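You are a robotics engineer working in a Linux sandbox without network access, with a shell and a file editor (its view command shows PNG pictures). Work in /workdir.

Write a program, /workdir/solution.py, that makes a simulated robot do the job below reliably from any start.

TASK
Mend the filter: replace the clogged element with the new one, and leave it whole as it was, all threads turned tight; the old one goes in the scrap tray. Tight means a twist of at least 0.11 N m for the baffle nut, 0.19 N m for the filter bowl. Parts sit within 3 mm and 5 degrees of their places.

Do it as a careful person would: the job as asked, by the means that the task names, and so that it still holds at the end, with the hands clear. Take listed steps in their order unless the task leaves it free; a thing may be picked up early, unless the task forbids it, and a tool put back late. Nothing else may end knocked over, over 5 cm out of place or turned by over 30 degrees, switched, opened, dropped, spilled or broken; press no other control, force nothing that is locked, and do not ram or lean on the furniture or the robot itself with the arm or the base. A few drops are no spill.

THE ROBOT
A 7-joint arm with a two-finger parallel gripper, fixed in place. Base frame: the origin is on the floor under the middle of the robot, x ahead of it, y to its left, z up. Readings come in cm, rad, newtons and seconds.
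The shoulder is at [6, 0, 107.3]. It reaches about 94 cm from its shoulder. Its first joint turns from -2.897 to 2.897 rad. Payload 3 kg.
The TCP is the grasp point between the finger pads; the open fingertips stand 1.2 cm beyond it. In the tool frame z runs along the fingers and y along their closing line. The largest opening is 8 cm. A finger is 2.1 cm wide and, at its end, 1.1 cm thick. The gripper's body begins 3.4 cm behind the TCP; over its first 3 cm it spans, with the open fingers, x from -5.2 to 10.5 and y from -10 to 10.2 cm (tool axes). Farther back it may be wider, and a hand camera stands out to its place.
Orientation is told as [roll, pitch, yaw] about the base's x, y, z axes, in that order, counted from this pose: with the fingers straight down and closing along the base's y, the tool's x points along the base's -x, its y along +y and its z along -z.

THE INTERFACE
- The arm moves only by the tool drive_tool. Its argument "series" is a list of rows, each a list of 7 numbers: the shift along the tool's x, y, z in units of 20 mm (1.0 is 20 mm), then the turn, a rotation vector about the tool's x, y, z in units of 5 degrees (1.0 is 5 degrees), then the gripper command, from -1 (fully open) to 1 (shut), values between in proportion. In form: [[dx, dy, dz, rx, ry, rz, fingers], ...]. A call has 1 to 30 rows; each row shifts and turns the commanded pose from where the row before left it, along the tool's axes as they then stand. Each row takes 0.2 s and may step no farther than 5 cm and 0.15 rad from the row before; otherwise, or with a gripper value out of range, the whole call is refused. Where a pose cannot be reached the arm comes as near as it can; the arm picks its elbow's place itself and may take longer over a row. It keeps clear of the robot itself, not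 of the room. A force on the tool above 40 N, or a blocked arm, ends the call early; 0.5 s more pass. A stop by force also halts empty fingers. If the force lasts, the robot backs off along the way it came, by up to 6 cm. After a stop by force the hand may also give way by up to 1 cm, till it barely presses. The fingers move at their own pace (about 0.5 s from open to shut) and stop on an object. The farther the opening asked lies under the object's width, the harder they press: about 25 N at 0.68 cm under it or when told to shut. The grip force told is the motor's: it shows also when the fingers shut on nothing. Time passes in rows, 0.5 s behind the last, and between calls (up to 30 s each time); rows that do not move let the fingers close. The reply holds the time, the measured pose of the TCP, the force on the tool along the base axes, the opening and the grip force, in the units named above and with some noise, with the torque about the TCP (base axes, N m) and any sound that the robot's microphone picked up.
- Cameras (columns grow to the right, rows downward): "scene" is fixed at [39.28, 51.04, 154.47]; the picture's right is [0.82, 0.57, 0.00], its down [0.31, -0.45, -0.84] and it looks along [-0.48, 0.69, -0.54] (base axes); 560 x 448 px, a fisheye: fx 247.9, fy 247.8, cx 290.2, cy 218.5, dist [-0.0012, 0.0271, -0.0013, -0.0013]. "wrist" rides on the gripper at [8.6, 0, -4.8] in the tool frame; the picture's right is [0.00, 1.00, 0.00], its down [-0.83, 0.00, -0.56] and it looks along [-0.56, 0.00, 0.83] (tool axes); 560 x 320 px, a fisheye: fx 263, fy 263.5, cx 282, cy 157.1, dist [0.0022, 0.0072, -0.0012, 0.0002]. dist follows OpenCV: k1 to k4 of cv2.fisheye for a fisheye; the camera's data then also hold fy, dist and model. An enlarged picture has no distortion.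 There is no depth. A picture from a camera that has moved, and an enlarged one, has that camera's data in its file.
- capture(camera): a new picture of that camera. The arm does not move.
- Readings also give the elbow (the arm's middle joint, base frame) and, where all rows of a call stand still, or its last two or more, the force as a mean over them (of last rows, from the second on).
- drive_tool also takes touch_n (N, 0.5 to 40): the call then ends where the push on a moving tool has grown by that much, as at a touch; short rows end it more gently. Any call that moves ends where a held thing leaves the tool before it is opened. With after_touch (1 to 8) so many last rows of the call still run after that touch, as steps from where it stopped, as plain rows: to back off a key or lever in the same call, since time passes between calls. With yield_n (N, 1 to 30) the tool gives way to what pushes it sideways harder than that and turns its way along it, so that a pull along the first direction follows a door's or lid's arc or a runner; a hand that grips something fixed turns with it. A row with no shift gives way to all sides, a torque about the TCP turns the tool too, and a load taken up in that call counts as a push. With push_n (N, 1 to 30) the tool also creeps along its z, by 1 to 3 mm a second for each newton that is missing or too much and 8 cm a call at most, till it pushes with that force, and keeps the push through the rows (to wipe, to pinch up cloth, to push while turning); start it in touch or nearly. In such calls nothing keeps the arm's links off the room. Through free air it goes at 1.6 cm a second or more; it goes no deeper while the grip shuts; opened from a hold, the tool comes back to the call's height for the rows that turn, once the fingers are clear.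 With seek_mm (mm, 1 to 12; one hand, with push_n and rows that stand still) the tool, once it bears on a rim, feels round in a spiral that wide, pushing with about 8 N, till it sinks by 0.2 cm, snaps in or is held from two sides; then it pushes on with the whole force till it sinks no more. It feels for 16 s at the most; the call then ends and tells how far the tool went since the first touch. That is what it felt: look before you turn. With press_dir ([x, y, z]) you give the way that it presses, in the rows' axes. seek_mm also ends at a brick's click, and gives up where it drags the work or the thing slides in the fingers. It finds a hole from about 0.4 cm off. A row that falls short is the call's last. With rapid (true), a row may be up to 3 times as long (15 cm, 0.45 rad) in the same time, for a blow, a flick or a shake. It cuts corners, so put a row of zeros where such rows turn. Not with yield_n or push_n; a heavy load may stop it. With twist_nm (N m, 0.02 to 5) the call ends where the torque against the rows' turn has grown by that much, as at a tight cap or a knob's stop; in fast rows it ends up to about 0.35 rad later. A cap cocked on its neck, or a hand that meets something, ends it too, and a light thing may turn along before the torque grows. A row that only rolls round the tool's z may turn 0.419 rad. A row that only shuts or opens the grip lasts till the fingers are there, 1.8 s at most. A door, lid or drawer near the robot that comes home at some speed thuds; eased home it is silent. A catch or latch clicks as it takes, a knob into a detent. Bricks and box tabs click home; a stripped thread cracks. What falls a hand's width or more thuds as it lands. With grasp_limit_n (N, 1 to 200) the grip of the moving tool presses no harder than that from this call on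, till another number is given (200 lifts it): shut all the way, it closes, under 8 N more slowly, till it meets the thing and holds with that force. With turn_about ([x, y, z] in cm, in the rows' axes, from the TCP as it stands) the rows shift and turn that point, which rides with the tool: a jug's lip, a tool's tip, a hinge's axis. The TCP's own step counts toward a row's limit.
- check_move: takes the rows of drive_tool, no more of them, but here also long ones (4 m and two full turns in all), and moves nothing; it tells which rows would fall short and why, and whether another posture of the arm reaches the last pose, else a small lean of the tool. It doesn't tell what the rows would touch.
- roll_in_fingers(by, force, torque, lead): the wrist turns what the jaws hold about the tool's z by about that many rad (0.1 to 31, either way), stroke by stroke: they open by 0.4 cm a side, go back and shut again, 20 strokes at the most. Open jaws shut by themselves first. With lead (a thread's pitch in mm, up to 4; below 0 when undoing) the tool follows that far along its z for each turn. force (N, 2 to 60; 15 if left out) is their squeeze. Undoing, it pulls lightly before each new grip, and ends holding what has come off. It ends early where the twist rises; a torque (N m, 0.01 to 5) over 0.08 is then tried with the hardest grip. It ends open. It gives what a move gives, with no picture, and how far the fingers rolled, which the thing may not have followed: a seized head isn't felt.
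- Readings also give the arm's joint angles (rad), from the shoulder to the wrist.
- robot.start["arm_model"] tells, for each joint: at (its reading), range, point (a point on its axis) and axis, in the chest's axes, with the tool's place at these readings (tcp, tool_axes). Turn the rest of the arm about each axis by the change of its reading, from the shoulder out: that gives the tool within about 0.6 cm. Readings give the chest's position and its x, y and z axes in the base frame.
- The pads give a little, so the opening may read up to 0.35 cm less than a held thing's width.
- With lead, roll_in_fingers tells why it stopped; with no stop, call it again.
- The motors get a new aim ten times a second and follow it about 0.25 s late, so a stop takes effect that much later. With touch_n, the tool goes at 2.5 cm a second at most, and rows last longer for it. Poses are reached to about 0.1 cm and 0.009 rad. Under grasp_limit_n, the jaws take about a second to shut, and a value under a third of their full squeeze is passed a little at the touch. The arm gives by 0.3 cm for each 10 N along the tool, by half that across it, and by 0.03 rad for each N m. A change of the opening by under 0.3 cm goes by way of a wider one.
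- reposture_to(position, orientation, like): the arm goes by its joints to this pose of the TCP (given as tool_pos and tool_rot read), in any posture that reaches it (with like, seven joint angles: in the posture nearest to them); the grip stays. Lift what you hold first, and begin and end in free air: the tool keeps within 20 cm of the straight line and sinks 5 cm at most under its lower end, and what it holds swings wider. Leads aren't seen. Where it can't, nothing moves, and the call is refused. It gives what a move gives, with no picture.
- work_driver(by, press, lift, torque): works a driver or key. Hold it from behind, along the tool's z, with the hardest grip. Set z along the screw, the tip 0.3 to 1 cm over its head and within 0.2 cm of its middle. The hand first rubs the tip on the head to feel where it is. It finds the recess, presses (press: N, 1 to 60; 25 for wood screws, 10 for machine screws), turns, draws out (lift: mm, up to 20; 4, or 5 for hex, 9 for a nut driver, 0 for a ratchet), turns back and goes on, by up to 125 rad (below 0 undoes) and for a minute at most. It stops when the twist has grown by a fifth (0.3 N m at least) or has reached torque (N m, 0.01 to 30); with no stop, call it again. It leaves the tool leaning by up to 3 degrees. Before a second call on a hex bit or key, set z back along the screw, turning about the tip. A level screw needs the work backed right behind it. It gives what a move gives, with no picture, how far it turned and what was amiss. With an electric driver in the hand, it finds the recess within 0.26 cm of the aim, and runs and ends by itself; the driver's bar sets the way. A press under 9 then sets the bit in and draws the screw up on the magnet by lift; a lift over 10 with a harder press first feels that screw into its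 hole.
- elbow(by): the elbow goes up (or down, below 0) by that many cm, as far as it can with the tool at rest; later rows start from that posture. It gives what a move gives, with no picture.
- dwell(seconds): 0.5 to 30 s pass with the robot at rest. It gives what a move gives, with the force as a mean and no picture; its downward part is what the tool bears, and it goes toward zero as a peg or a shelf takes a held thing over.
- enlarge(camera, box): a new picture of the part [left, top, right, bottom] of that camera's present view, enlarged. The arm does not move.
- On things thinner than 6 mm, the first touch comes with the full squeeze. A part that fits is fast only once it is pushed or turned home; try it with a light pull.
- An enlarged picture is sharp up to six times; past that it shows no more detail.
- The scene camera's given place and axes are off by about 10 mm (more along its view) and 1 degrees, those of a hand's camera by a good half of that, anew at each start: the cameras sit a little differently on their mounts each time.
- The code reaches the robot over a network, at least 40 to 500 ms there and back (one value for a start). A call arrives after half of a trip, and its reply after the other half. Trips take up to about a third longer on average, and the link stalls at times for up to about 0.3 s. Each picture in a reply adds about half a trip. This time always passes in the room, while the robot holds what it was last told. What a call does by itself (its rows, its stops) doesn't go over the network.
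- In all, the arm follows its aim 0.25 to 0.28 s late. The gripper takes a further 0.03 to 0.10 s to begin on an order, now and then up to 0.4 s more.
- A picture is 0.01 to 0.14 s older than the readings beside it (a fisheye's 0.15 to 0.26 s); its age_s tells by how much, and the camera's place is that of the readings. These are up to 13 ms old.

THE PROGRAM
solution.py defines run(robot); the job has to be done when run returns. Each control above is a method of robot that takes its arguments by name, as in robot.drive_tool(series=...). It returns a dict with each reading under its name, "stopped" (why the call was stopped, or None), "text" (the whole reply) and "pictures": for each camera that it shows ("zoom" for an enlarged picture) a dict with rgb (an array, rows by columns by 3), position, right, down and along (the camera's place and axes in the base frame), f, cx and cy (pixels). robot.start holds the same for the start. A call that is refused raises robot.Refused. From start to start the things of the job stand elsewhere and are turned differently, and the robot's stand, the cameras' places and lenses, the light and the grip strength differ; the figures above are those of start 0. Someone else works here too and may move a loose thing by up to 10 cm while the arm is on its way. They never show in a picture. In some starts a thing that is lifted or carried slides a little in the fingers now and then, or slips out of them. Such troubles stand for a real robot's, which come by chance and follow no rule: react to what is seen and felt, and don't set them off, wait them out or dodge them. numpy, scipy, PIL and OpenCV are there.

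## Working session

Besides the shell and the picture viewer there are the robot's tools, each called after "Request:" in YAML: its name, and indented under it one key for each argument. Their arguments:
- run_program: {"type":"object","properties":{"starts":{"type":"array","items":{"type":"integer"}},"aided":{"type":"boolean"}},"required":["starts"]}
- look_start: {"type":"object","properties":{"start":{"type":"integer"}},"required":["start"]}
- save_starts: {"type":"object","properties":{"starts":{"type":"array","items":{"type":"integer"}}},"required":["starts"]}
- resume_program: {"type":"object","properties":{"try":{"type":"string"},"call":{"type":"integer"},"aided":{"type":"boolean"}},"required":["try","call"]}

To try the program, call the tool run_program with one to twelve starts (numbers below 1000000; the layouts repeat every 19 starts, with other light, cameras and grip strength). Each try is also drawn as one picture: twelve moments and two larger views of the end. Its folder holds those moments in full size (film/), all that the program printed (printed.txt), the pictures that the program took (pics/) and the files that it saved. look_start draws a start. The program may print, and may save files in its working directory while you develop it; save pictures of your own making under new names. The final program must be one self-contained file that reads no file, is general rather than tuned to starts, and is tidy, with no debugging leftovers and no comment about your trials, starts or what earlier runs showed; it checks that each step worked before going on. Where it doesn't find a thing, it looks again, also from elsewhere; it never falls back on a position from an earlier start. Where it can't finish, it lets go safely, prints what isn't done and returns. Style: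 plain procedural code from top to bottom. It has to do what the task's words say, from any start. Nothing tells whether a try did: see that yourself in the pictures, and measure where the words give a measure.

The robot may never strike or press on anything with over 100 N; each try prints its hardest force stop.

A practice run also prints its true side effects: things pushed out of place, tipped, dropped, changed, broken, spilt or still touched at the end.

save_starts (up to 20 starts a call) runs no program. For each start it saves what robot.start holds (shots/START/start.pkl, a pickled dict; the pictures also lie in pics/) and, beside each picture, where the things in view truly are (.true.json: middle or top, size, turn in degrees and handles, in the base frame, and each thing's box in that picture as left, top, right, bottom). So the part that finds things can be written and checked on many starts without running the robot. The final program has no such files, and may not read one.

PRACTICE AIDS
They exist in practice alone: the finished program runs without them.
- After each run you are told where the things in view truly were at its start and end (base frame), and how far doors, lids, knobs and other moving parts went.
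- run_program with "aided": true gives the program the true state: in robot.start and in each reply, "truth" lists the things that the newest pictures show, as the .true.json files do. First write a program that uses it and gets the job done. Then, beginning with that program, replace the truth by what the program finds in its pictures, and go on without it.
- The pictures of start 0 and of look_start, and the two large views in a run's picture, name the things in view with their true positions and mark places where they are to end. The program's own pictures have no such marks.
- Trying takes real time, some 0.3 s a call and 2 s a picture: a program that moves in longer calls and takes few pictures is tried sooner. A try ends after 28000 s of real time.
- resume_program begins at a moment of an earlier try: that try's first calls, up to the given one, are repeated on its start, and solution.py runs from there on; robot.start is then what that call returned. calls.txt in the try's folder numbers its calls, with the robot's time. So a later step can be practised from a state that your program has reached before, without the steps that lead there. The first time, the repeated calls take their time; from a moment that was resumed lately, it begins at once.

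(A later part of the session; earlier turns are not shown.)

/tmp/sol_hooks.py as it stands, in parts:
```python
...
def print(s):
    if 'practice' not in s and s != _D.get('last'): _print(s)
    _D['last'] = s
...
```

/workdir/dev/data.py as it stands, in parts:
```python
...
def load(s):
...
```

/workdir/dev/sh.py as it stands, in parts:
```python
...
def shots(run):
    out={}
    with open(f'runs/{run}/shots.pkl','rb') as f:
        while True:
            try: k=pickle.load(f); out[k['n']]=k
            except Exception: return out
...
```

```bash
cd /workdir; cat dev/src/4_job.py
```

```text
# ---------------------------------------------------------------- picking and placing

PITCHES = np.arange(-9, 10) * 0.09


def fan(point, first_yaw, pitches):
    """The ways in which the hand could be held at a point: (yaws, pitches, tool axes)."""
    yaws, pitches = np.meshgrid(wrist_yaw(first_yaw + np.arange(24) * np.pi / 12, point), pitches)
    return yaws.ravel(), pitches.ravel(), tool_axes(yaws.ravel(), pitches.ravel())


def best_in_reach(robot, costs, points, yaws, pitches):
    """The number of the cheapest pose that the arm reaches, or None.

    Poses cost more if they stretch the arm, wind up the last joint or bend the wrist backwards.
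    """
    stretch, turns = stretch_at(points, tool_axes(yaws, pitches)), yaws - bearing(points)
    backwards = 0.2 - np.sin(pitches) * np.cos(turns) - 0.0106 * apart(points, SHOULDER)
    costs = costs + 0.1 * np.maximum(stretch - 68, 0) + 0.03 * np.abs(turns - 0.3) + 5 * np.maximum(backwards, 0)
    usable = np.flatnonzero(np.isfinite(costs) & (stretch < 73) & (turns > -1.9) & (turns < 3.5))
    for number in usable[np.argsort(costs[usable])][:60]:
        if in_reach(robot, points[number], yaws[number], pitches[number]):
            return number
    return None


def as_held(name, axis):
    """A part's axis in the tool's axes, once the fingers have squared it. An element may go either end up."""
    axis = unit(axis * np.where(np.abs(axis[..., 1:2]) < 0.7, [1, 0, 1], [0, 1, 0]))
    return axis * np.where((name in (OLD, NEW)) & (axis[..., 2:] > 0), -1, 1)


def plan_grasp(robot, name, may_shift):
    """A grasp from which a part can be stood up, or None: point, yaw, pitch, opening and the parts in its way."""
    part, (foot, axis), middle = PARTS[name], room["parts"][name], middle_of(name)
    floor = floor_at(middle)
    yaws, pitches, axes = fan(middle, np.arctan2(axis[1], axis[0]) if abs(axis[2]) < 0.7 else bearing(middle), PITCHES)
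    held = as_held(name, axis @ axes)
    agreement, square, tilt = (axis @ axes * held).sum(1), held[:, 1] == 0, angle_from(-held[:, 2])
    offset = (part["grip"] - part["length"] / 2) * (square & (axis[2] > -0.7))
    points = middle + np.outer(np.sign(agreement) * offset, axis)
    points[:, 2] = np.maximum(points[:, 2], floor + 0.35 + 1.2 * np.cos(pitches) + 1.05 * np.abs(np.sin(pitches)))
    inside = (skin(name, foot, axis) - points[:, None]) @ axes
    openings = np.minimum(8, 2 * np.abs(inside[..., 1]).max(1) + 1.8)
    hand = hand_at(points, axes, openings)

    verticals = tool_axes(0, PITCHES)[:, 2]
    verticals = verticals[(BODY @ verticals.T).min(0) + part["grip"] > 0.2]
    skew, lean_left = angle_from(np.abs(agreement)), angle_from((held @ verticals.T).max(1))
    costs = (2 * lean_left + 1.5 * skew + 0.25 * (pitches ** 2 + np.minimum(tilt ** 2, 2))
             + (1.5 if "lead" in part else 0.3) * (tilt > 0.01))
    fits = np.where(square, skew < 0.55, (skew < 0.3) & (part["length"] < 6)) & (inside[..., 2].min(1) > -3.25)
    costs[~fits | (room_below(floor, hand) <= 0)] = np.inf
    spare = {other: room_beside([part_block(other)], hand) for other in room["parts"] if other != name}
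    for other, beside in [(None, room_beside(fixtures(), hand)), *spare.items()]:
        costs += np.where(beside > 0, 0.4 * np.maximum(1.5 - beside, 0) ** 2, 4 if other and may_shift else np.inf)
    best = best_in_reach(robot, costs, points, yaws, pitches)
    if best is None:
        return None
    return points[best], yaws[best], pitches[best], openings[best], [o for o in spare if spare[o][best] <= 0]


def open_space(points, but=None):
    """How far points on the bench are from the obstacles and from a strip along the bench's edge."""
    return np.minimum(distance_to(obstacles(but), points), [inside_bench(point) - 3 for point in points])


def drag_clear(robot, name):
    """Press the shut fingertips on a part that cannot be grasped where it lies, and draw it into the open."""
    (foot, axis), below = room["parts"][name], middle_of(name) * FLAT + room["base"] * UP
    way = max(6 * spokes(UP), key=lambda way: np.minimum(open_space(np.linspace(below, below + way, 5), name), 6).sum()
              - 2 * max(apart(below + way, SHOULDER) - 70, 0))
    yaws, pitches, axes = fan(below, bearing(below), PITCHES)
    tips = 1.2 * axes[..., 2] - 1.05 * np.sign(pitches)[:, None] * axes[..., 0]
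    points = below * FLAT + skin(name, foot, axis)[:, 2].max() * UP - tips
    hands = [hand_at(points + share * way, axes, 0.0) for share in (0, 0.5, 1)]
    spare = np.min([(room_beside(obstacles(but=name), hand), room_below(below[2], hand)) for hand in hands], (0, 1))
    costs = np.where(spare > 0.3, pitches ** 2 + 0.4 * np.maximum(1.5 - spare, 0) ** 2, np.inf)
    best = best_in_reach(robot, costs, points, yaws, pitches)
    if best is None:
        raise Impasse(f"the {name} is out of the hand's reach")
    set_fingers(robot, 0)
    travel(robot, points[best] + 1.5 * UP, yaws[best], pitches[best])
    if move(robot, points[best] - UP, touch=2):
        poses = [(arm["aim"][0] + min(share, 1) * way, arm["aim"][1]) for share in np.arange(1, 21) / 17]
        drive(robot, poses, push_n=3, press_dir=(-UP @ arm["axes"]).tolist())
        room["parts"][name] = foot + way, axis
    move(robot, arm["aim"][0] + 2 * UP, touch=10)


def still_there(robot, name):
    """Look at a part from close by, and correct its pose if it is seen where it was."""
    score, foot, axis = refine(for_part(look(robot), name), name, *room["parts"][name])
    if score < 0.5 or apart(foot, room["parts"][name][0]) > 0.6 + 0.08 * PARTS[name]["length"]:
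        return False
    room["parts"][name] = foot, axis
    return True


def take_hold(robot, name, foot, axis):
    """Shut the fingers on a part, which centres it. Tells whether they hold it; if not, they open again."""
    part, opening = PARTS[name], arm["opening"]
    set_fingers(robot, 0)
    if not part["width"] - 0.7 < arm["gap"] < part["width"] + 1.5:
        set_fingers(robot, opening)
        return False
    middle = (foot + axis * part["length"] / 2 - arm["point"]) @ arm["axes"] * [1, 0, 1]
    axis = as_held(name, axis @ arm["axes"])
    arm["held"] = dict(name=name, foot=middle - axis * part["length"] / 2, axis=axis)
    room["parts"].pop(name, None)
    return True


def pick(robot, name, may_shift=True):
    """Find a loose part and take it, looking again from just above it. Tells whether it was found."""
    doubted = room["base"]
    for _ in range(8):
        if not locate(robot, name):
            return False
        grasp = plan_grasp(robot, name, may_shift)
        if grasp is None:
            drag_clear(robot, name)
            continue
        point, yaw, pitch, opening, in_the_way = grasp
        if in_the_way:
            if pick(robot, in_the_way[0], may_shift=False):
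                put_down(robot, free_places())
            continue
        rise = skin(name, *room["parts"][name])[:, 2].max() + 3.2 - point[2] - 8 * min(pitch, 0)
        before = middle_of(name)
        set_fingers(robot, opening)
        travel(robot, point + rise * UP, yaw, pitch)
        if not still_there(robot, name) and apart(before, doubted) > 0.5:
            doubted = before
            continue
        point = point + (middle_of(name) - before) * FLAT
        settle(robot, point + rise * UP, yaw, pitch)
        if move(robot, point, touch=4) or not take_hold(robot, name, *room["parts"][name]):
            move(robot, point + rise * UP)
            break
        move(robot, arm["aim"][0] + 1.5 * UP, touch=10)
        return True
    raise Setback(f"the {name} could not be grasped")


def free_places():
    """Open places on the bench near the filter, the best first. The arm's way to each loose part is kept free."""
    points = lattice(room["base"], heading(room["yaw"]), 30, 30, 2.0).reshape(-1, 3)
    space = open_space(points)
    merit = np.minimum(space, 8) - 0.15 * apart(points, room["base"]) - 0.5 * np.maximum(apart(points, SHOULDER) - 68, 0)
    for foot, _ in room["parts"].values():
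        lane = np.clip(apart(foot, SHOULDER) - 70, 0, 12) * heading(bearing(foot))[0]
        merit -= 0.4 * np.maximum(17 - np.minimum(apart(points, foot), apart(points, foot - lane)), 0)
    return [points[i] for i in np.argsort(-merit) if space[i] > 3.5 and not in_tray(points[i])]


def plan_release(robot, place):
    """The pose that stands the held part on a place, as nearly upright as may be, or None.

    Gives point, yaw and pitch, the lean that the part has then, and the room that is left under the hand.
    """
    held = arm["held"]
    upright = np.clip(np.arctan2(held["axis"][0], -held["axis"][2]), PITCHES[0], PITCHES[-1])
    yaws, pitches, axes = fan(place, aim_now()[1], np.r_[PITCHES, upright])
    points = place - axes @ held["foot"] * FLAT - np.outer((axes[:, 2] @ skin(**held).T).min(1), UP)
    hand = hand_at(points, axes, min(8, arm["gap"] + 2.2))
    beside, below = room_beside(obstacles(), hand), room_below(floor_at(place), hand)
    leans_left = angle_from(axes[:, 2] @ held["axis"])
    costs = 8 * leans_left + 0.4 * np.maximum(2 - beside, 0) + 0.05 * np.abs(yaws - aim_now()[1]) + 0.1 * np.abs(pitches)
    costs[(beside < 0.3) | (below < -0.4)] = np.inf
    points -= np.outer(np.minimum(below, 0), UP)
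    best = best_in_reach(robot, costs, points, yaws, pitches)
    return None if best is None else (points[best], yaws[best], pitches[best], leans_left[best], below[best])


def put_down(robot, places):
    """Set the held part down at the first place that will do."""
    name, opening = arm["held"]["name"], arm["gap"] + 2.2
    for place in places[:12]:
        place = place * FLAT + floor_at(place) * UP
        plan = plan_release(robot, place)
        if plan:
            break
    else:
        raise Setback(f"there is no place to put the {name} down")
    point, yaw, pitch, _, below = plan
    travel(robot, point + 2.5 * UP, yaw, pitch)
    move(robot, point - np.clip(below, 0, 0.6) * UP, touch=2.5)
    set_fingers(robot, arm["gap"] + 0.6)
    set_fingers(robot, opening)
    room["parts"][name] = place, UP
    move(robot, arm["aim"][0] + 4 * UP)


# ---------------------------------------------------------------- work on the filter

def grip_point(name, above):
    """Where the fingers take a part that is on the filter, so far above its seat."""
    return room["base"] + (PARTS[name]["seat"] + above + PARTS[name]["grip"]) * UP


def regrip(robot, name, turn, above):
    """Open, turn the wrist, centre on the filter's axis and shut. Tells whether the part is in the fingers."""
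    yaw = bearing(room["base"]) + turn
    set_fingers(robot, PARTS[name]["width"] + 1.6)
    spin(robot, yaw - aim_now()[1])
    settle(robot, grip_point(name, above), yaw)
    return take_hold(robot, name, room["base"] + (PARTS[name]["seat"] + above) * UP, UP)


def reach_for_fitted(robot, name, turn, above):
    """Bring the open fingers down round a part on the filter."""
    yaw, part = bearing(room["base"]) + turn, PARTS[name]
    over = grip_point(name, above + part["length"] - part["grip"] + 3)
    travel(robot, over + 2 * UP, yaw)
    set_fingers(robot, 2 * part["radius"] + 2)
    settle(robot, over, yaw)
    if move(robot, grip_point(name, above), touch=6):
        raise Setback(f"the fingers met something on their way to the {name}")


def is_fast(robot):
    """Pull lightly at the held part. If it comes along, it stays 0.6 cm higher."""
    point = arm["aim"][0]
    for rise in (0.15, 0.3, 0.45, 0.6):
        move(robot, point + rise * UP)
        if arm["force"][2] < -4:
            move(robot, point)
            return True
    return False


def unscrew(robot, name, above):
    """Turn a part off its thread and end holding it. Tells whether it was there at all."""
    stroke = YAW_HIGH - YAW_LOW
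    rise = PARTS[name]["lead"] * stroke / (2 * np.pi)
    for count in range(20):
        if not regrip(robot, name, YAW_LOW, min(above + count * rise, THREAD)):
            return False
        move(robot, arm["aim"][0] + 0.08 * UP)
        spin(robot, stroke, rise, twist_nm=1.0)
        if not is_fast(robot):
            return True
    raise Setback(f"the {name} does not come off")


def take_from_filter(robot, name):
    """Free a part that is on the filter and lift it clear. Tells whether it was there."""
    threaded = "lead" in PARTS[name]
    above = 0 if name in room["fitted"] else THREAD
    room["fitted"].add(name)
    reach_for_fitted(robot, name, YAW_LOW if threaded else 0, above)
    there = unscrew(robot, name, above) if threaded else regrip(robot, name, 0, above)
    room["fitted"].remove(name)
    if there:
        top = room["base"][2] + max(b["top"] for b in filter_blocks())
        if move(robot, arm["aim"][0] * FLAT + (top + 1.7 - arm["held"]["foot"] @ arm["axes"][2]) * UP, touch=12):
            set_fingers(robot, arm["gap"] + 2)
            raise Setback(f"the {name} caught on its way up")
    return there


def fetch(robot, name):
    """End holding a part so that it can go onto the filter; if need be it is first stood up in the open.

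    Gives the hand's yaw and pitch for fitting it.
    """
    for _ in range(8):
        if not (pick(robot, name) or take_from_filter(robot, name)):
            raise Impasse(f"the {name} was not found")
        if "lead" not in PARTS[name]:
            plan = plan_release(robot, room["base"] + PARTS[name]["seat"] * UP)
            if plan and plan[3] < 0.03:
                return plan[1:3]
        elif arm["held"]["axis"][2] < -0.998:
            return bearing(room["base"]) + YAW_HIGH, 0.0
        put_down(robot, free_places())
    raise Setback(f"the {name} could not be stood up")


def tighten(robot, name):
    """Turn on in small steps. Tells whether the wanted twist was felt three times, or the thread's hard end."""
    tight, felt = PARTS[name]["tight"], 0
    for _ in range(24):
        twist = spin(robot, -0.035)["moment"][2]
        felt += twist > tight
        if felt == 3 or twist > 1.45 * tight:
            return True
    return False


def feel_in(robot, push):
    """Press the held part down and feel round until it sinks or is held from two sides."""
    drive(robot, [arm["aim"]] * 3, push_n=push, seek_mm=3, press_dir=(-UP @ arm["axes"]).tolist())


def lower_onto_filter(robot, name, above, yaw, pitch):
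    """Bring the held part over the filter's axis and down until it bears, at about that height over its seat."""
    point = room["base"] + (PARTS[name]["seat"] + above) * UP - tool_axes(yaw, pitch) @ arm["held"]["foot"]
    top = max(b["top"] for b in filter_blocks())
    over = point + (top + 2.2 - PARTS[name]["seat"] - above) * UP
    travel(robot, over, yaw, pitch)
    settle(robot, over, yaw, pitch)
    if over[2] - point[2] > 3:
        if move(robot, point + 2 * UP, touch=3):
            raise Setback(f"the {name} caught on the filter")
        settle(robot, point + 2 * UP, yaw, pitch)
    if not move(robot, point - 0.8 * UP, touch=3):
        raise Setback(f"the {name} did not meet its seat")


def take_off(robot, name):
    """Take a part off the filter and set it down: the old element in the tray, the others on the bench."""
    expected = name in room["fitted"]
    if not expected and name in room["parts"]:
        return
    if name == OLD:
        find_tray(robot)
    if take_from_filter(robot, name):
        put_down(robot, [room["tray"][0]] if name == OLD else free_places())
    elif expected:
        raise Setback(f"the {name} is not on the filter")


def scrap(robot, name):
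    """See that the old element is in the tray, and bring it there if it is not."""
    for _ in range(4):
        find_tray(robot)
        if not locate(robot, name):
            raise Impasse(f"the {name} was not found")
        if in_tray(middle_of(name), 1.3):
            return
        if pick(robot, name):
            put_down(robot, [room["tray"][0]])
    raise Setback(f"the {name} does not stay in the tray")


def off_seat(robot, name):
    """How far a part on the filter seems to be from its seat, in two views; infinite if it isn't seen there."""
    foot, misses = room["base"] + PARTS[name]["seat"] * UP, []
    middle = foot + PARTS[name]["length"] / 2 * UP
    for turn in (0, 1.5):
        travel(robot, *viewpoint(robot, middle, 17, turn, 0.6))
        score, seen, _ = match(for_part(look(robot), name), name, middle, [UP], 1.8, 0.05, floor=foot[2])
        misses.append(apart(seen, foot) if score > 0.35 else np.inf)
    return np.mean(misses)


def fit_element(robot, name):
    """Put the new element over the stud and see that it is down on its seat."""
    lower_onto_filter(robot, name, 0, *fetch(robot, name))
    feel_in(robot, 4)
    room["fitted"].add(name)
    set_fingers(robot, 4.8)
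    for turn in (1.5, 0, 1.5, None):
        if off_seat(robot, name) < 0.25:
            return
        if turn is not None:
            reach_for_fitted(robot, name, turn, 0.3)
            if not regrip(robot, name, turn, 0.3):
                break
            move(robot, grip_point(name, -1.2), touch=5)
            set_fingers(robot, 4.8)
    room["fitted"].remove(name)
    raise Setback(f"the {name} is not on its seat")


def screw_on(robot, name):
    """Start a part on its thread, run it down and turn it tight."""
    part, stroke = PARTS[name], YAW_HIGH - YAW_LOW
    room["fitted"].discard(name)
    yaw, pitch = fetch(robot, name)
    for count in range(3):
        lower_onto_filter(robot, name, THREAD, yaw, pitch)
        if count:
            feel_in(robot, 6)
        spin(robot, -stroke, rate=0.3, push_n=4, twist_nm=0.15)
        if is_fast(robot):
            break
    else:
        raise Setback(f"the {name} does not take its thread")
    room["fitted"].add(name)
    sunk = part["lead"] * (bearing(room["base"]) + YAW_HIGH - aim_now()[1]) / (2 * np.pi)
    for _ in range(20):
        if not regrip(robot, name, YAW_HIGH, max(THREAD - sunk, 0)):
            room["fitted"].remove(name)
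            raise Setback(f"the {name} fell off its thread")
        stopped = spin(robot, -stroke, -part["lead"] * stroke / (2 * np.pi), 0.25, twist_nm=0.45 * part["tight"])["stopped"]
        sunk += part["lead"] * (bearing(room["base"]) + YAW_HIGH - aim_now()[1]) / (2 * np.pi)
        if stopped and regrip(robot, name, 0.5, max(THREAD - sunk, 0)) and tighten(robot, name):
            break
    else:
        raise Setback(f"the {name} does not get tight")
    if sunk < 0.7 * THREAD:
        unscrew(robot, name, THREAD - sunk)
        room["fitted"].remove(name)
        raise Setback(f"the {name} jammed before the end of its thread")
    set_fingers(robot, 2 * part["radius"] + 2)
    move(robot, grip_point(name, 6))


# ---------------------------------------------------------------- the job

def holds_loose_part():
    return arm["held"] and arm["held"]["name"] not in room["fitted"]


def clear_hand(robot):
    """Put down whatever is held, or leave it on the filter if it is fast there, and lift the hand."""
    with suppress(Setback, robot.Refused):
        if holds_loose_part():
            put_down(robot, free_places())
    with suppress(Setback, robot.Refused):
        if holds_loose_part():
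            move(robot, arm["point"] * FLAT + (room["base"][2] + 2) * UP, touch=2.5)
    set_fingers(robot, max(arm["gap"] + 2, 5))
    with suppress(Setback, robot.Refused):
        rise_to(robot, 20)
    with suppress(Setback, robot.Refused):
        unwind_wrist(robot)


def attempt(robot, step, name):
    """Look round and run a step, again if it meets a setback. Tells whether it worked."""
    tries = 9
    while tries > 0:
        try:
            look_round(robot, name)
            step(robot, name)
            return True
        except (Setback, robot.Refused) as trouble:
            print(f"{name}: {trouble}")
            tries -= 5 if isinstance(trouble, Impasse) else 1
            clear_hand(robot)
    return False


def mend(robot):
    """Do the steps in their order. Gives the list of what is not done."""
    survey(robot)
    steps = [(take_off, BOWL, "take the bowl off"), (take_off, NUT, "take the baffle nut off"),
             (take_off, OLD, "take the clogged element out"), (scrap, OLD, None),
             (fit_element, NEW, "put the new element in"), (screw_on, NUT, "screw the baffle nut tight"),
             (screw_on, BOWL, "screw the bowl tight")]
    left = []
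    for index, (step, name, words) in enumerate(steps):
        if not attempt(robot, step, name) and words:
            left = [words for _, _, words in steps[index:] if words]
            break
    if OLD in room["fitted"] or not attempt(robot, scrap, OLD):
        left.append("put the clogged element in the scrap tray")
    clear_hand(robot)
    return left


def run(robot):
    note(robot.start)
    lens = robot.start["pictures"]["wrist"]
    camera_axes = Rotation.from_matrix([lens["right"], lens["down"], lens["along"]]).as_matrix()
    arm.update(aim=(arm["point"], arm["axes"]), opening=8.0, held=None, lens=lens,
               mount=((lens["position"] - arm["point"]) @ arm["axes"], camera_axes @ arm["axes"]))
    shade = np.log(lens["rgb"].reshape(-1, 3).astype(np.float32) + 10)
    arm["grey"] = np.median(shade - shade.mean(1, keepdims=True), axis=0)
    room.update(fitted={OLD, NUT, BOWL}, parts={})
    try:
        left = mend(robot)
    except (Setback, robot.Refused) as trouble:
        left = [f"the rest of the job ({trouble})"]
    print("Not done: " + "; ".join(left) if left else "The filter is mended.")
```

```bash
cd /workdir; cat dev/hooks.py; cat dev/sum.py; cat dev/ev.sh dev/l.sh; ls runs/024_start59 runs/024_start71
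```

```text
# ================================================================ practice hooks
import pickle as _pk, time as _tm, traceback as _tb, sys as _sys
np.set_printoptions(precision=2, suppress=True, linewidth=250)
_LOG = open('log.txt', 'w'); _PICS = open('shots.pkl', 'wb'); _D = dict(truth={}, clock=0, n=0, depth=0, drops=0)
def _log(*a): _LOG.write(' '.join(f'{x:.2f}' if isinstance(x, float) else str(x) for x in a) + '\n'); _LOG.flush()
_note, _look, _part_in, _run, _travel, _match = note, look, part_in, run, travel, match
def note(r):
    _note(r); _D['clock'] = r['clock']; _D['truth'].update({t['name']: t for t in r.get('truth', []) if 'centre' in t})
    h = arm.get('held'); t = _D['truth'].get(h['name']) if h else None
    f = _sys._getframe(1); names = []
    while f and len(names) < 3:
        if f.f_code.co_name not in ('drive', 'wrapped', 'note'): names.append(f.f_code.co_name)
        f = f.f_back
    _log('   .', r['clock'], '<'.join(names), 'p', np.array(r['tool_pos']), 'r', np.array(r['tool_rot']), 'F', np.array(r['wrist_force']), 'Mz', r['moment'][2], 'g', r['finger_gap'], r['finger_force'], 'q', np.array(r['joint angles'][4:]),
         ('STOP ' + r['stopped'][:90]) if r['stopped'] else '', r.get('sound', '') or '', *[l for l in r['text'].split('\n') if 'hear' in l or 'thud' in l or 'crack' in l or 'click' in l],
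         *(('| off', (np.array(t['centre']) - arm['point']) @ arm['axes'], 'est', h['foot'] + h['axis'] * PARTS[h['name']]['length'] / 2, 'tilt', t['tilt'], 'yaw', t['yaw']) if t else ()))
    return r
def look(robot, *a, **k):
    pic = _look(robot, *a, **k); _D['n'] += 1; pic['n'] = _D['n']
    _pk.dump(dict(n=_D['n'], by=_sys._getframe(1).f_code.co_name, pic={k: v for k, v in pic.items() if k not in ('log', 'valid')}, gap=arm['gap'], grey=arm['grey'], mount=arm['mount'],
                  room=__import__('copy').deepcopy(room), truth=dict(_D['truth']), fresh=_D.get('fresh'), clock=_D['clock']), _PICS); _PICS.flush()
    return pic
_refine = refine
def refine(*a):
    r = _refine(*a); _D['fits'].append(r); t = _D['truth'].get(a[1])
    if _sys._getframe(1).f_code.co_name == 'still_there': _log(' NEAR pic', a[0]['n'], a[1], r[0], *(('err', r[1] + r[2] * PARTS[a[1]]['length'] / 2 - t['centre']) if t else ()))
    return r
def part_in(pic, name, centre, radius):
    t0 = _tm.process_time(); _D['fits'] = []; r = _part_in(pic, name, centre, radius); t = _D['truth'].get(name)
    fits = sorted(_D['fits'], key=lambda f: -f[0]); L = PARTS[name]['length']
    _log(' SEE', _D['clock'], 'pic', pic['n'], name, 'rad', radius, 'cpu', _tm.process_time() - t0, 'OK' if r[0] > .52 else 'NONE', 'scores', [(round(f[0], 2), round(np.degrees(np.arccos(f[2][2])))) for f in fits[:4]],
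         *(('at', fits[0][1] + fits[0][2] * L / 2, 'yaw', np.degrees(np.arctan2(fits[0][2][1], fits[0][2][0]))) if fits else ()),
         *(('err', fits[0][1] + fits[0][2] * L / 2 - t['centre'], 'true tilt', t['tilt'], t['yaw']) if t and fits else ()))
    return r
def _wrap(fn):
    f = globals()[fn]
    def wrapped(*a, **k):
        _log('>' * (_D['depth'] + 1), _D['clock'], fn, *[x for x in a if isinstance(x, (str, float, int))]); _D['depth'] += 1
        try: r = f(*a, **k)
        except Exception as e: _log('!!', _D['clock'], fn, type(e).__name__, e); raise
        finally: _D['depth'] -= 1
        if fn in ('plan_grasp', 'plan_release', 'off_seat', 'still_there', 'is_fast', 'tighten'): _log('  =', fn, r)
        if fn == 'survey': _log('  = room', room['base'], np.degrees(room['yaw']), 'true', _D['truth'].get(BOWL, {}).get('centre'), 'tray', room['tray'], 'leaflet', [(b['centre'], b['axes'][0]) for b in room['leaflet']])
        return r
    globals()[fn] = wrapped
for _f in 'survey search_filter calibrate find_tray locate plan_grasp still_there pick plan_release take_from_filter put_down fetch unscrew tighten lower_onto_filter take_off scrap off_seat fit_element screw_on clear_hand drag_clear'.split(): _wrap(_f)
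_DROPS = []; _follow = follow; _rng = [None]
def follow(robot, poses, touch=None):
    h = arm['held']; f = _sys._getframe(1)
    if h and f.f_code.co_name == 'travel' and (h['name'], f.f_back.f_code.co_name) in _DROPS:
        _DROPS.remove((h['name'], f.f_back.f_code.co_name)); k = int(_rng[0].integers(0, len(poses)))
        poses = (poses + [poses[-1]] * 3)[:k + 3]
        while len(poses) > 30: _follow(robot, poses[:20]); poses = poses[20:]; k -= 20
        rows = rows_for(poses, 0)
        for r in rows[k:]: r[6] = float(1 - (arm['gap'] + .8) / 4)
        _log('DROP', h['name'], f.f_back.f_code.co_name, 'at', heading(room['yaw']) @ (poses[k][0] - room['base']), 'height', float((poses[k][0] + poses[k][1] @ h['foot'] - room['base'])[2]))
        note(robot.drive_tool(series=rows)); arm['aim'] = arm['point'], arm['axes']; arm['gap'] = 0
        name, arm['held'] = h['name'], None
        room['parts'][name] = arm['point'] * FLAT + room['base'] * UP, UP
        raise Setback('dropped for practice')
    return _follow(robot, poses, touch)
_print = print
def print(s):
    if 'practice' not in s and s != _D.get('last'): _print(s)
    _D['last'] = s
_plan_grasp = plan_grasp
def plan_grasp(robot, name, may_shift):
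    if (name, 'drag') in _DROPS and (name, 'lower_onto_filter') not in _DROPS[:_DROPS.index((name, 'drag'))]: _DROPS.remove((name, 'drag')); return None
    return _plan_grasp(robot, name, may_shift)
class _Spy:
    def __init__(s, r): s.r = r
    def __getattr__(s, n):
        f = getattr(s.r, n)
        if n not in ('capture', 'enlarge'): return f
        def g(**k):
            r = f(**k); T = {t['name']: t for t in r.get('truth', []) if 'centre' in t}; _D['truth'].update(T); _D['fresh'] = list(T); return r
        return g
def run(robot):
    _DROPS.extend(DROPS(robot.start['tool_pos'])); _rng[0] = np.random.default_rng(int(robot.start['pictures']['wrist']['rgb'].sum()) % 100000)
    try: _run(_Spy(robot))
    except Exception: _log(_tb.format_exc()); print(_tb.format_exc()[-600:])
    _log('END', _D['clock'], _D['truth'])
import sys,re,glob,numpy as np
for d in sorted(glob.glob(f'runs/{sys.argv[1]}_start*'),key=lambda d:int(d.split('start')[1])):
    L=open(d+'/log.txt').read().split('\n'); T=[];cur=None;off=[];F=0;sc=[];ev=[];near=[]
    for l in L:
        if '> ' in l[:6] and ' tighten ' in l: cur=[]; T.append(cur)
        elif l.startswith('  = tighten'): cur=None
        elif cur is not None and 'Mz' in l: cur.append(float(re.search(r'Mz (\S+)',l)[1]))
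        if l.startswith('  = off_seat'): off.append(l.split()[-1])
        x=re.search(r' F \[([^\]]*)\]',l)
        if x: F=max(F,np.linalg.norm([float(v) for v in x[1].split()]))
        x=re.search(r' SEE .* (\w+) rad .* OK scores \[\((\S+),',l)
        if x: sc.append(x[1][0]+x[2][1:])
        x=re.search(r' NEAR pic \d+ \w+ (\w+) (\S+)',l)
        if x: near.append(x[1][0]+x[2][1:])
        if l.startswith('!!') and (not ev or l.split()[1]!=ev[-1].split()[0]): ev.append(' '.join(l.split()[1:3]+l.split()[4:]))
    print(d[5:],'Fmax %.0f'%F,'T',*['/'.join('%.2f'%v for v in t[-4:])+'(%d)'%len(t) for t in T],'seat',*off,'| see',*sc,'| near',*near,ev if ev else '')
#!/bin/bash
# ev.sh RUN FROM TO [pattern of call lines to keep]
awk -v a=$2 -v b=$3 -v p="${4:-STOP|thud}" '{ if ($1=="." || $1 ~ /^>/ || $1=="!!" || $1=="SEE") t=$2+0; if (t>=a && t<=b && ($1!="." || $0 ~ p)) print }' /workdir/runs/$1/log.txt | grep -v '^>.*plan_\|^>.*still_there' | bash /workdir/dev/l.sh | sed 's/follow<move<*//; s/ Mz [^ ]*//; s/array//g; s/(\([-0-9.e]*\))/\1/g; s/ cpu [0-9.]*//' | cut -c1-200
#!/bin/bash
sed 's/clogged element/old/; s/new element/new/; s/baffle nut/nut/; s/filter bowl/bowl/; s/np.float64//g; s/^   \. //; s/stopped in row [0-9]*: //; s/; the comm[^|]*//; s/the force on the tool changed by as much as was asked/touch/; s/\(\.[0-9][0-9]\)[0-9]*/\1/g; s/  */ /g; s/<attempt//; s/<mend//; s/ est \[[^]]*\]//'
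runs/024_start59:
calls.txt
film
film.png
log.txt
pics
printed.txt
shots.pkl
solution.py

runs/024_start71:
calls.txt
film
film.png
log.txt
pics
printed.txt
shots.pkl
solution.py
```

```bash
cd /workdir; grep -n "STOP" runs/024_start71/log.txt | grep -v "changed by as much\|twist\|torque" | bash dev/l.sh | cut -c1-260; echo; python3 dev/sum.py 024 | cut -c1-700
```

```text
158: . 416.60 spin<unscrew<take_from_filter p [45.31 52.34 86.66] r [ 0. -0. 0.18] F [-1.5 1.8 0.2] Mz 0.01 g 4.82 20.30 q [-0.54 0.85 1.07] STOP the force on the tool passed its limit at 40 N (the readings are from af | off [ 0.02 -0.04 1.86] tilt 0 yaw 23.00
571: . 1050.70 feel_in<fit_element p [45.58 52.05 82.54] r [-0.01 -0.76 2.65] F [0.6 0.2 0.6] Mz -0.01 g 2.64 20.70 q [-0.5 1.09 -1.66] STOP it sank and bears again, or is held from two sides| off [ 0.32 -0.03 0.99] tilt 179 yaw -164.00
629: . 1144.50 follow<follow<travel p [37.84 49.85 82.56] r [-0. 0.01 2.07] F [ 1. -0.3 -0.2] Mz -0.01 g 0.01 16.30 q [-0.84 0.79 -0.53] STOP the held thing left the tool| off [-1.32 1.2 7.65] tilt 0 yaw 12.00
702: . 1245.50 follow<follow<travel p [38.75 57.45 82.76] r [-0. 0. 2.56] F [ 1.8 -0.3 0.4] Mz -0.03 g 0.03 16.60 q [-0.9 0.95 -1. ] STOP the held thing left the tool| off [-4.17 -0.77 7.86] tilt 0 yaw 21.00

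024_start57 Fmax 8 T 0.21/0.21/0.14/0.23(4) seat 0.10 | see e.87 e.92 e.91 e.9 n.71 n.67 e.91 n.66 e.91 e.71 n.72 e.91 e.86 n.7 e.92 e.88 e.87 e.9 e.77 e.92 n.71 e.92 e.84 e.79 n.67 e.8 e.82 e.88 e.95 e.89 n.66 e.89 e.88 n.66 n.67 n.62 n.81 n.85 e.77 | near e.74 e.76 e.68 e.76 e.76 e.75 n.76 n.77 n.76 ['143.90 put_down dropped for practice', '651.30 put_down dropped for practice', '1065.50 put_down dropped for practice', '1726.70 lower_onto_filter dropped for practice', '2007.20 lower_onto_filter the new element slipped out of the fingers', '3017.90 fetch the filter bowl was not found', '3311.60 fetch the filter bowl was not found']
024_start59 Fmax 11 T 0.16/0.13/0.21/0.26(4) 0.24/0.28/0.31/0.34(6) seat 0.07 | see e.78 e.87 b.78 e.88 b.8 e.87 n.81 n.78 b.8 e.87 b.81 n.79 e.86 e.84 e.83 b.81 n.79 e.86 e.83 b.8 n.79 e.87 e.84 e.85 e.83 b.8 n.79 e.86 e.84 e.84 e.84 e.75 e.88 b.8 n.78 e.86 e.79 e.82 b.8 n.79 e.87 e.87 n.79 b.8 n.79 n.77 b.81 b.8 b.73 b.79 e.76 | near e.47 e.46 e.57 e.78 n.75 b.66 b.74 ['169.00 put_down dropped for practice', '387.10 put_down dropped for practice', '510.60 put_down dropped for practice', "613.40 drag_clear the clogged element is out of the hand's reach", '804.40 lower_onto_filter dropped for practice']
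024_start60 Fmax 13 T 0.13/0.19/0.23/0.22(13) 0.24/0.30/0.31/0.33(6) seat 0.19 | see e.87 e.91 b.81 e.92 b.79 e.91 n.83 n.81 b.79 e.91 b.79 n.82 e.91 b.78 n.83 e.91 b.79 n.82 e.91 e.76 e.9 b.79 n.83 e.91 e.76 e.78 b.82 n.74 e.76 e.78 e.9 n.84 b.81 n.83 n.84 b.79 b.79 b.78 b.79 e.75 | near e.77 e.94 e.65 n.77 b.65 ['150.80 put_down dropped for practice', '350.20 put_down dropped for practice', '447.90 put_down dropped for practice', '667.20 lower_onto_filter dropped for practice']
024_start61 Fmax 13 T seat 0.07 | see e.69 e.79 e.8 b.79 e.81 b.79 e.8 b.78 e.8 b.78 e.81 b.78 e.79 e.57 e.57 e.8 b.78 e.82 e.69 e.77 b.79 e.78 e.76 e.82 b.77 b.78 b.78 e.55 e.55 | near e.68 e.62 e.69 ['144.30 put_down dropped for practice', '584.20 put_down dropped for practice', '834.50 put_down dropped for practice', '1276.10 lower_onto_filter dropped for practice', '1711.30 fetch the baffle nut was not found', '1907.50 fetch the baffle nut was not found']
024_start62 Fmax 20 T 0.12/0.21/0.19/0.21(6) 0.24/0.31/0.32/0.36(6) seat 0.11 | see e.59 e.87 b.81 e.87 b.8 e.88 n.81 n.79 b.81 e.88 b.8 n.8 e.87 b.79 n.79 e.87 b.8 n.8 e.88 e.83 e.84 e.84 e.84 b.8 n.79 e.86 e.84 e.85 e.74 e.87 b.79 n.79 e.88 e.78 b.81 n.8 e.87 e.86 n.81 b.8 n.8 n.8 b.81 b.8 b.79 b.79 e.72 | near e.72 e.71 e.64 n.77 b.67 ['153.70 put_down dropped for practice', '355.40 put_down dropped for practice', '462.60 put_down dropped for practice', "546.50 drag_clear the clogged element is out of the hand's reach", '693.00 lower_onto_filter dropped for practice']
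024_start63 Fmax 10 T 0.18/0.20/0.13/0.24(13) 0.23/0.29/0.28/0.30(5) seat 0.13 | see e.82 e.9 b.6 b.6 e.91 b.6 b.6 e.9 n.83 b.6 b.6 e.9 b.61 b.61 n.84 e.89 e.85 e.84 b.6 b.6 n.83 e.9 e.85 b.6 b.6 n.83 e.9 e.86 e.85 e.84 e.76 e.9 b.6 b.6 n.84 e.9 e.9 b.6 b.6 n.84 e.91 e.91 n.83 b.6 b.6 n.83 n.57 n.87 n.84 b.6 b.6 b.6 b.6 b.6 b.6 b.79 e.77 | near e.62 e.72 e.83 n.77 b.59 b.73 ['168.00 put_down dropped for practice', '429.90 put_down dropped for practice', '574.10 put_down dropped for practice', '862.60 lower_onto_filter dropped for practice']
024_start66 Fmax 13 T 0.14/0.17/0.14/0.28(11) 0.22/0.29/0.31/0.34(6) seat 0.16 | see e.82 e.88 b.58 b.58 e.88 b.6 b.6 e.89 n.81 n.81 b.63 e.88 b.61 b.61 n.79 e.88 e.84 e.88 b.63 n.8 e.89 e.89 b.63 n.81 e.85 e.88 e.89 e.88 e.79 e.87 b.64 n.83 e.87 e.84 e.86 e.91 b.63 n.81 e.85 e.87 e.91 b.61 b.61 n.8 e.9 n.8 b.63 n.82 n.82 b.62 b.62 b.62 b.62 b.6 b.6 b.74 e.83 | near e.74 e.03 e.72 e.99 e.64 n.76 b.48 b.50 b.72 ['141.30 put_down dropped for practice', '371.80 put_down dropped for practice', '487.00 put_down dropped for practice', '728.40 lower_onto_filter dropped for practice', '816.40 lower_onto_filter the new element caught on the filter']
024_start67 Fmax 11 T 0.24/0.24/0.17/0.33(8) seat 0.15 | see e.76 e.85 e.85 e.85 n.77 e.84 n.78 e.85 n.78 e.84 n.78 e.85 e.65 e.85 n.77 e.84 e.95 n.78 e.91 e.94 n.78 n.78 n.77 e.67 | near e.69 e.96 n.73 ['147.60 put_down dropped for practice', '707.80 put_down dropped for practice', '1092.00 put_down dropped for practice', '1738.00 lower_onto_filter dropped for practice', '2678.50 fetch the filter bowl was not found', '3011.30 fetch the filter bowl was not found']
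024_start68 Fmax 9 T seat | see e.7 e.92 b.68 e.92 b.69 e.92 n.85 b.68 e.93 b.67 n.85 e.92 b.67 n.84 e.92 b.68 n.85 e.93 e.76 e.91 b.66 n.84 e.92 e.88 e.91 b.68 n.85 b.67 n.85 b.68 n.84 e.73 | near e.17 e.59 ['143.30 put_down dropped for practice', '364.50 put_down dropped for practice', '463.60 put_down dropped for practice', '617.60 lower_onto_filter dropped for practice', '808.10 fetch the new element was not found', '987.40 fetch the new element was not found']
024_start69 Fmax 10 T 0.09/0.21/0.19/0.21(12) 0.29/0.23/0.32/0.28(6) seat 0.08 | see e.84 e.84 b.8 e.86 b.8 e.86 n.71 b.79 e.87 b.79 n.7 e.86 b.78 n.68 e.87 b.78 n.67 e.88 b.79 n.7 e.87 e.86 b.77 n.73 e.86 e.84 e.86 b.78 n.7 e.87 e.82 e.91 e.94 e.88 n.72 b.79 n.7 n.78 n.66 b.8 n.73 n.81 n.75 b.79 b.78 b.82 b.78 | near e.74 e.57 e.00 e.95 n.59 n.59 n.72 n.78 b.69 ['208.90 put_down dropped for practice', '440.00 put_down dropped for practice', '548.00 put_down dropped for practice', '877.90 scrap the clogged element was not found', '1065.30 scrap the clogged element was not found', '1205.00 lower_onto_filter dropped for practice', '1706.00 put_down the baffle nut slipped out of the fingers', '
024_start70 Fmax 9 T 0.14/0.19/0.21/0.18(11) 0.23/0.30/0.28/0.36(6) seat 0.12 | see e.86 e.87 b.74 e.86 b.75 e.88 n.72 n.77 b.74 e.87 b.74 n.75 e.86 b.73 n.75 e.88 b.74 n.77 e.88 e.61 e.61 e.87 b.74 n.76 e.87 e.82 e.87 b.74 n.76 e.86 e.86 n.75 b.74 n.75 n.77 b.74 b.74 b.74 b.79 b.78 b.77 e.59 e.59 | near e.73 e.79 n.77 b.68 b.72 b.73 ['138.90 put_down dropped for practice', '322.60 put_down dropped for practice', '417.30 put_down dropped for practice', '538.00 lower_onto_filter dropped for practice', '962.40 lower_onto_filter the filter bowl slipped out of the fingers']
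024_start71 Fmax 10 T 0.12/0.12/0.20/0.24(14) 0.29/0.26/0.34/0.31(6) seat 0.13 | see e.72 e.84 e.85 b.8 e.85 n.73 b.8 e.84 b.81 n.73 e.84 e.84 b.81 n.73 e.85 e.83 b.81 n.74 e.86 e.83 e.83 e.83 e.76 e.85 b.8 n.73 e.83 e.93 b.81 n.74 e.93 e.94 n.73 b.8 n.73 n.75 n.7 b.8 n.71 n.73 n.75 b.8 n.71 b.79 b.79 b.8 b.8 e.76 | near e.75 e.73 e.93 n.78 n.59 n.78 n.78 b.69 ['169.70 put_down dropped for practice', '619.60 put_down dropped for practice', '716.00 put_down dropped for practice', '933.90 lower_onto_filter dropped for practice', '1144.50 lower_onto_filter the baffle nut slipped out of the fingers', '1245.50 lower_onto_filter the baffle nut slipped out of the fingers']
```

```bash
cd /workdir; python3 - <<'E'
import pickle,numpy as np
f=open('runs/024_start59/shots.pkl','rb');last=None
while True:
    try: s=pickle.load(f)
    except EOFError: break
    t=[v for k,v in s['truth'].items() if 'tray' in k]
    if t:
        c=np.round(t[0]['centre'],1)
        if last is None or np.abs(c-last).max()>0.15: print(s['n'],s['clock'],s['by'],c,t[0].get('yaw')); last=c
E
```

```text
2 5.2 search_filter [75.7 37.5 75.5] -45.0
47 734.7 find_tray [78.2 36.1 75.5] -45.0
```

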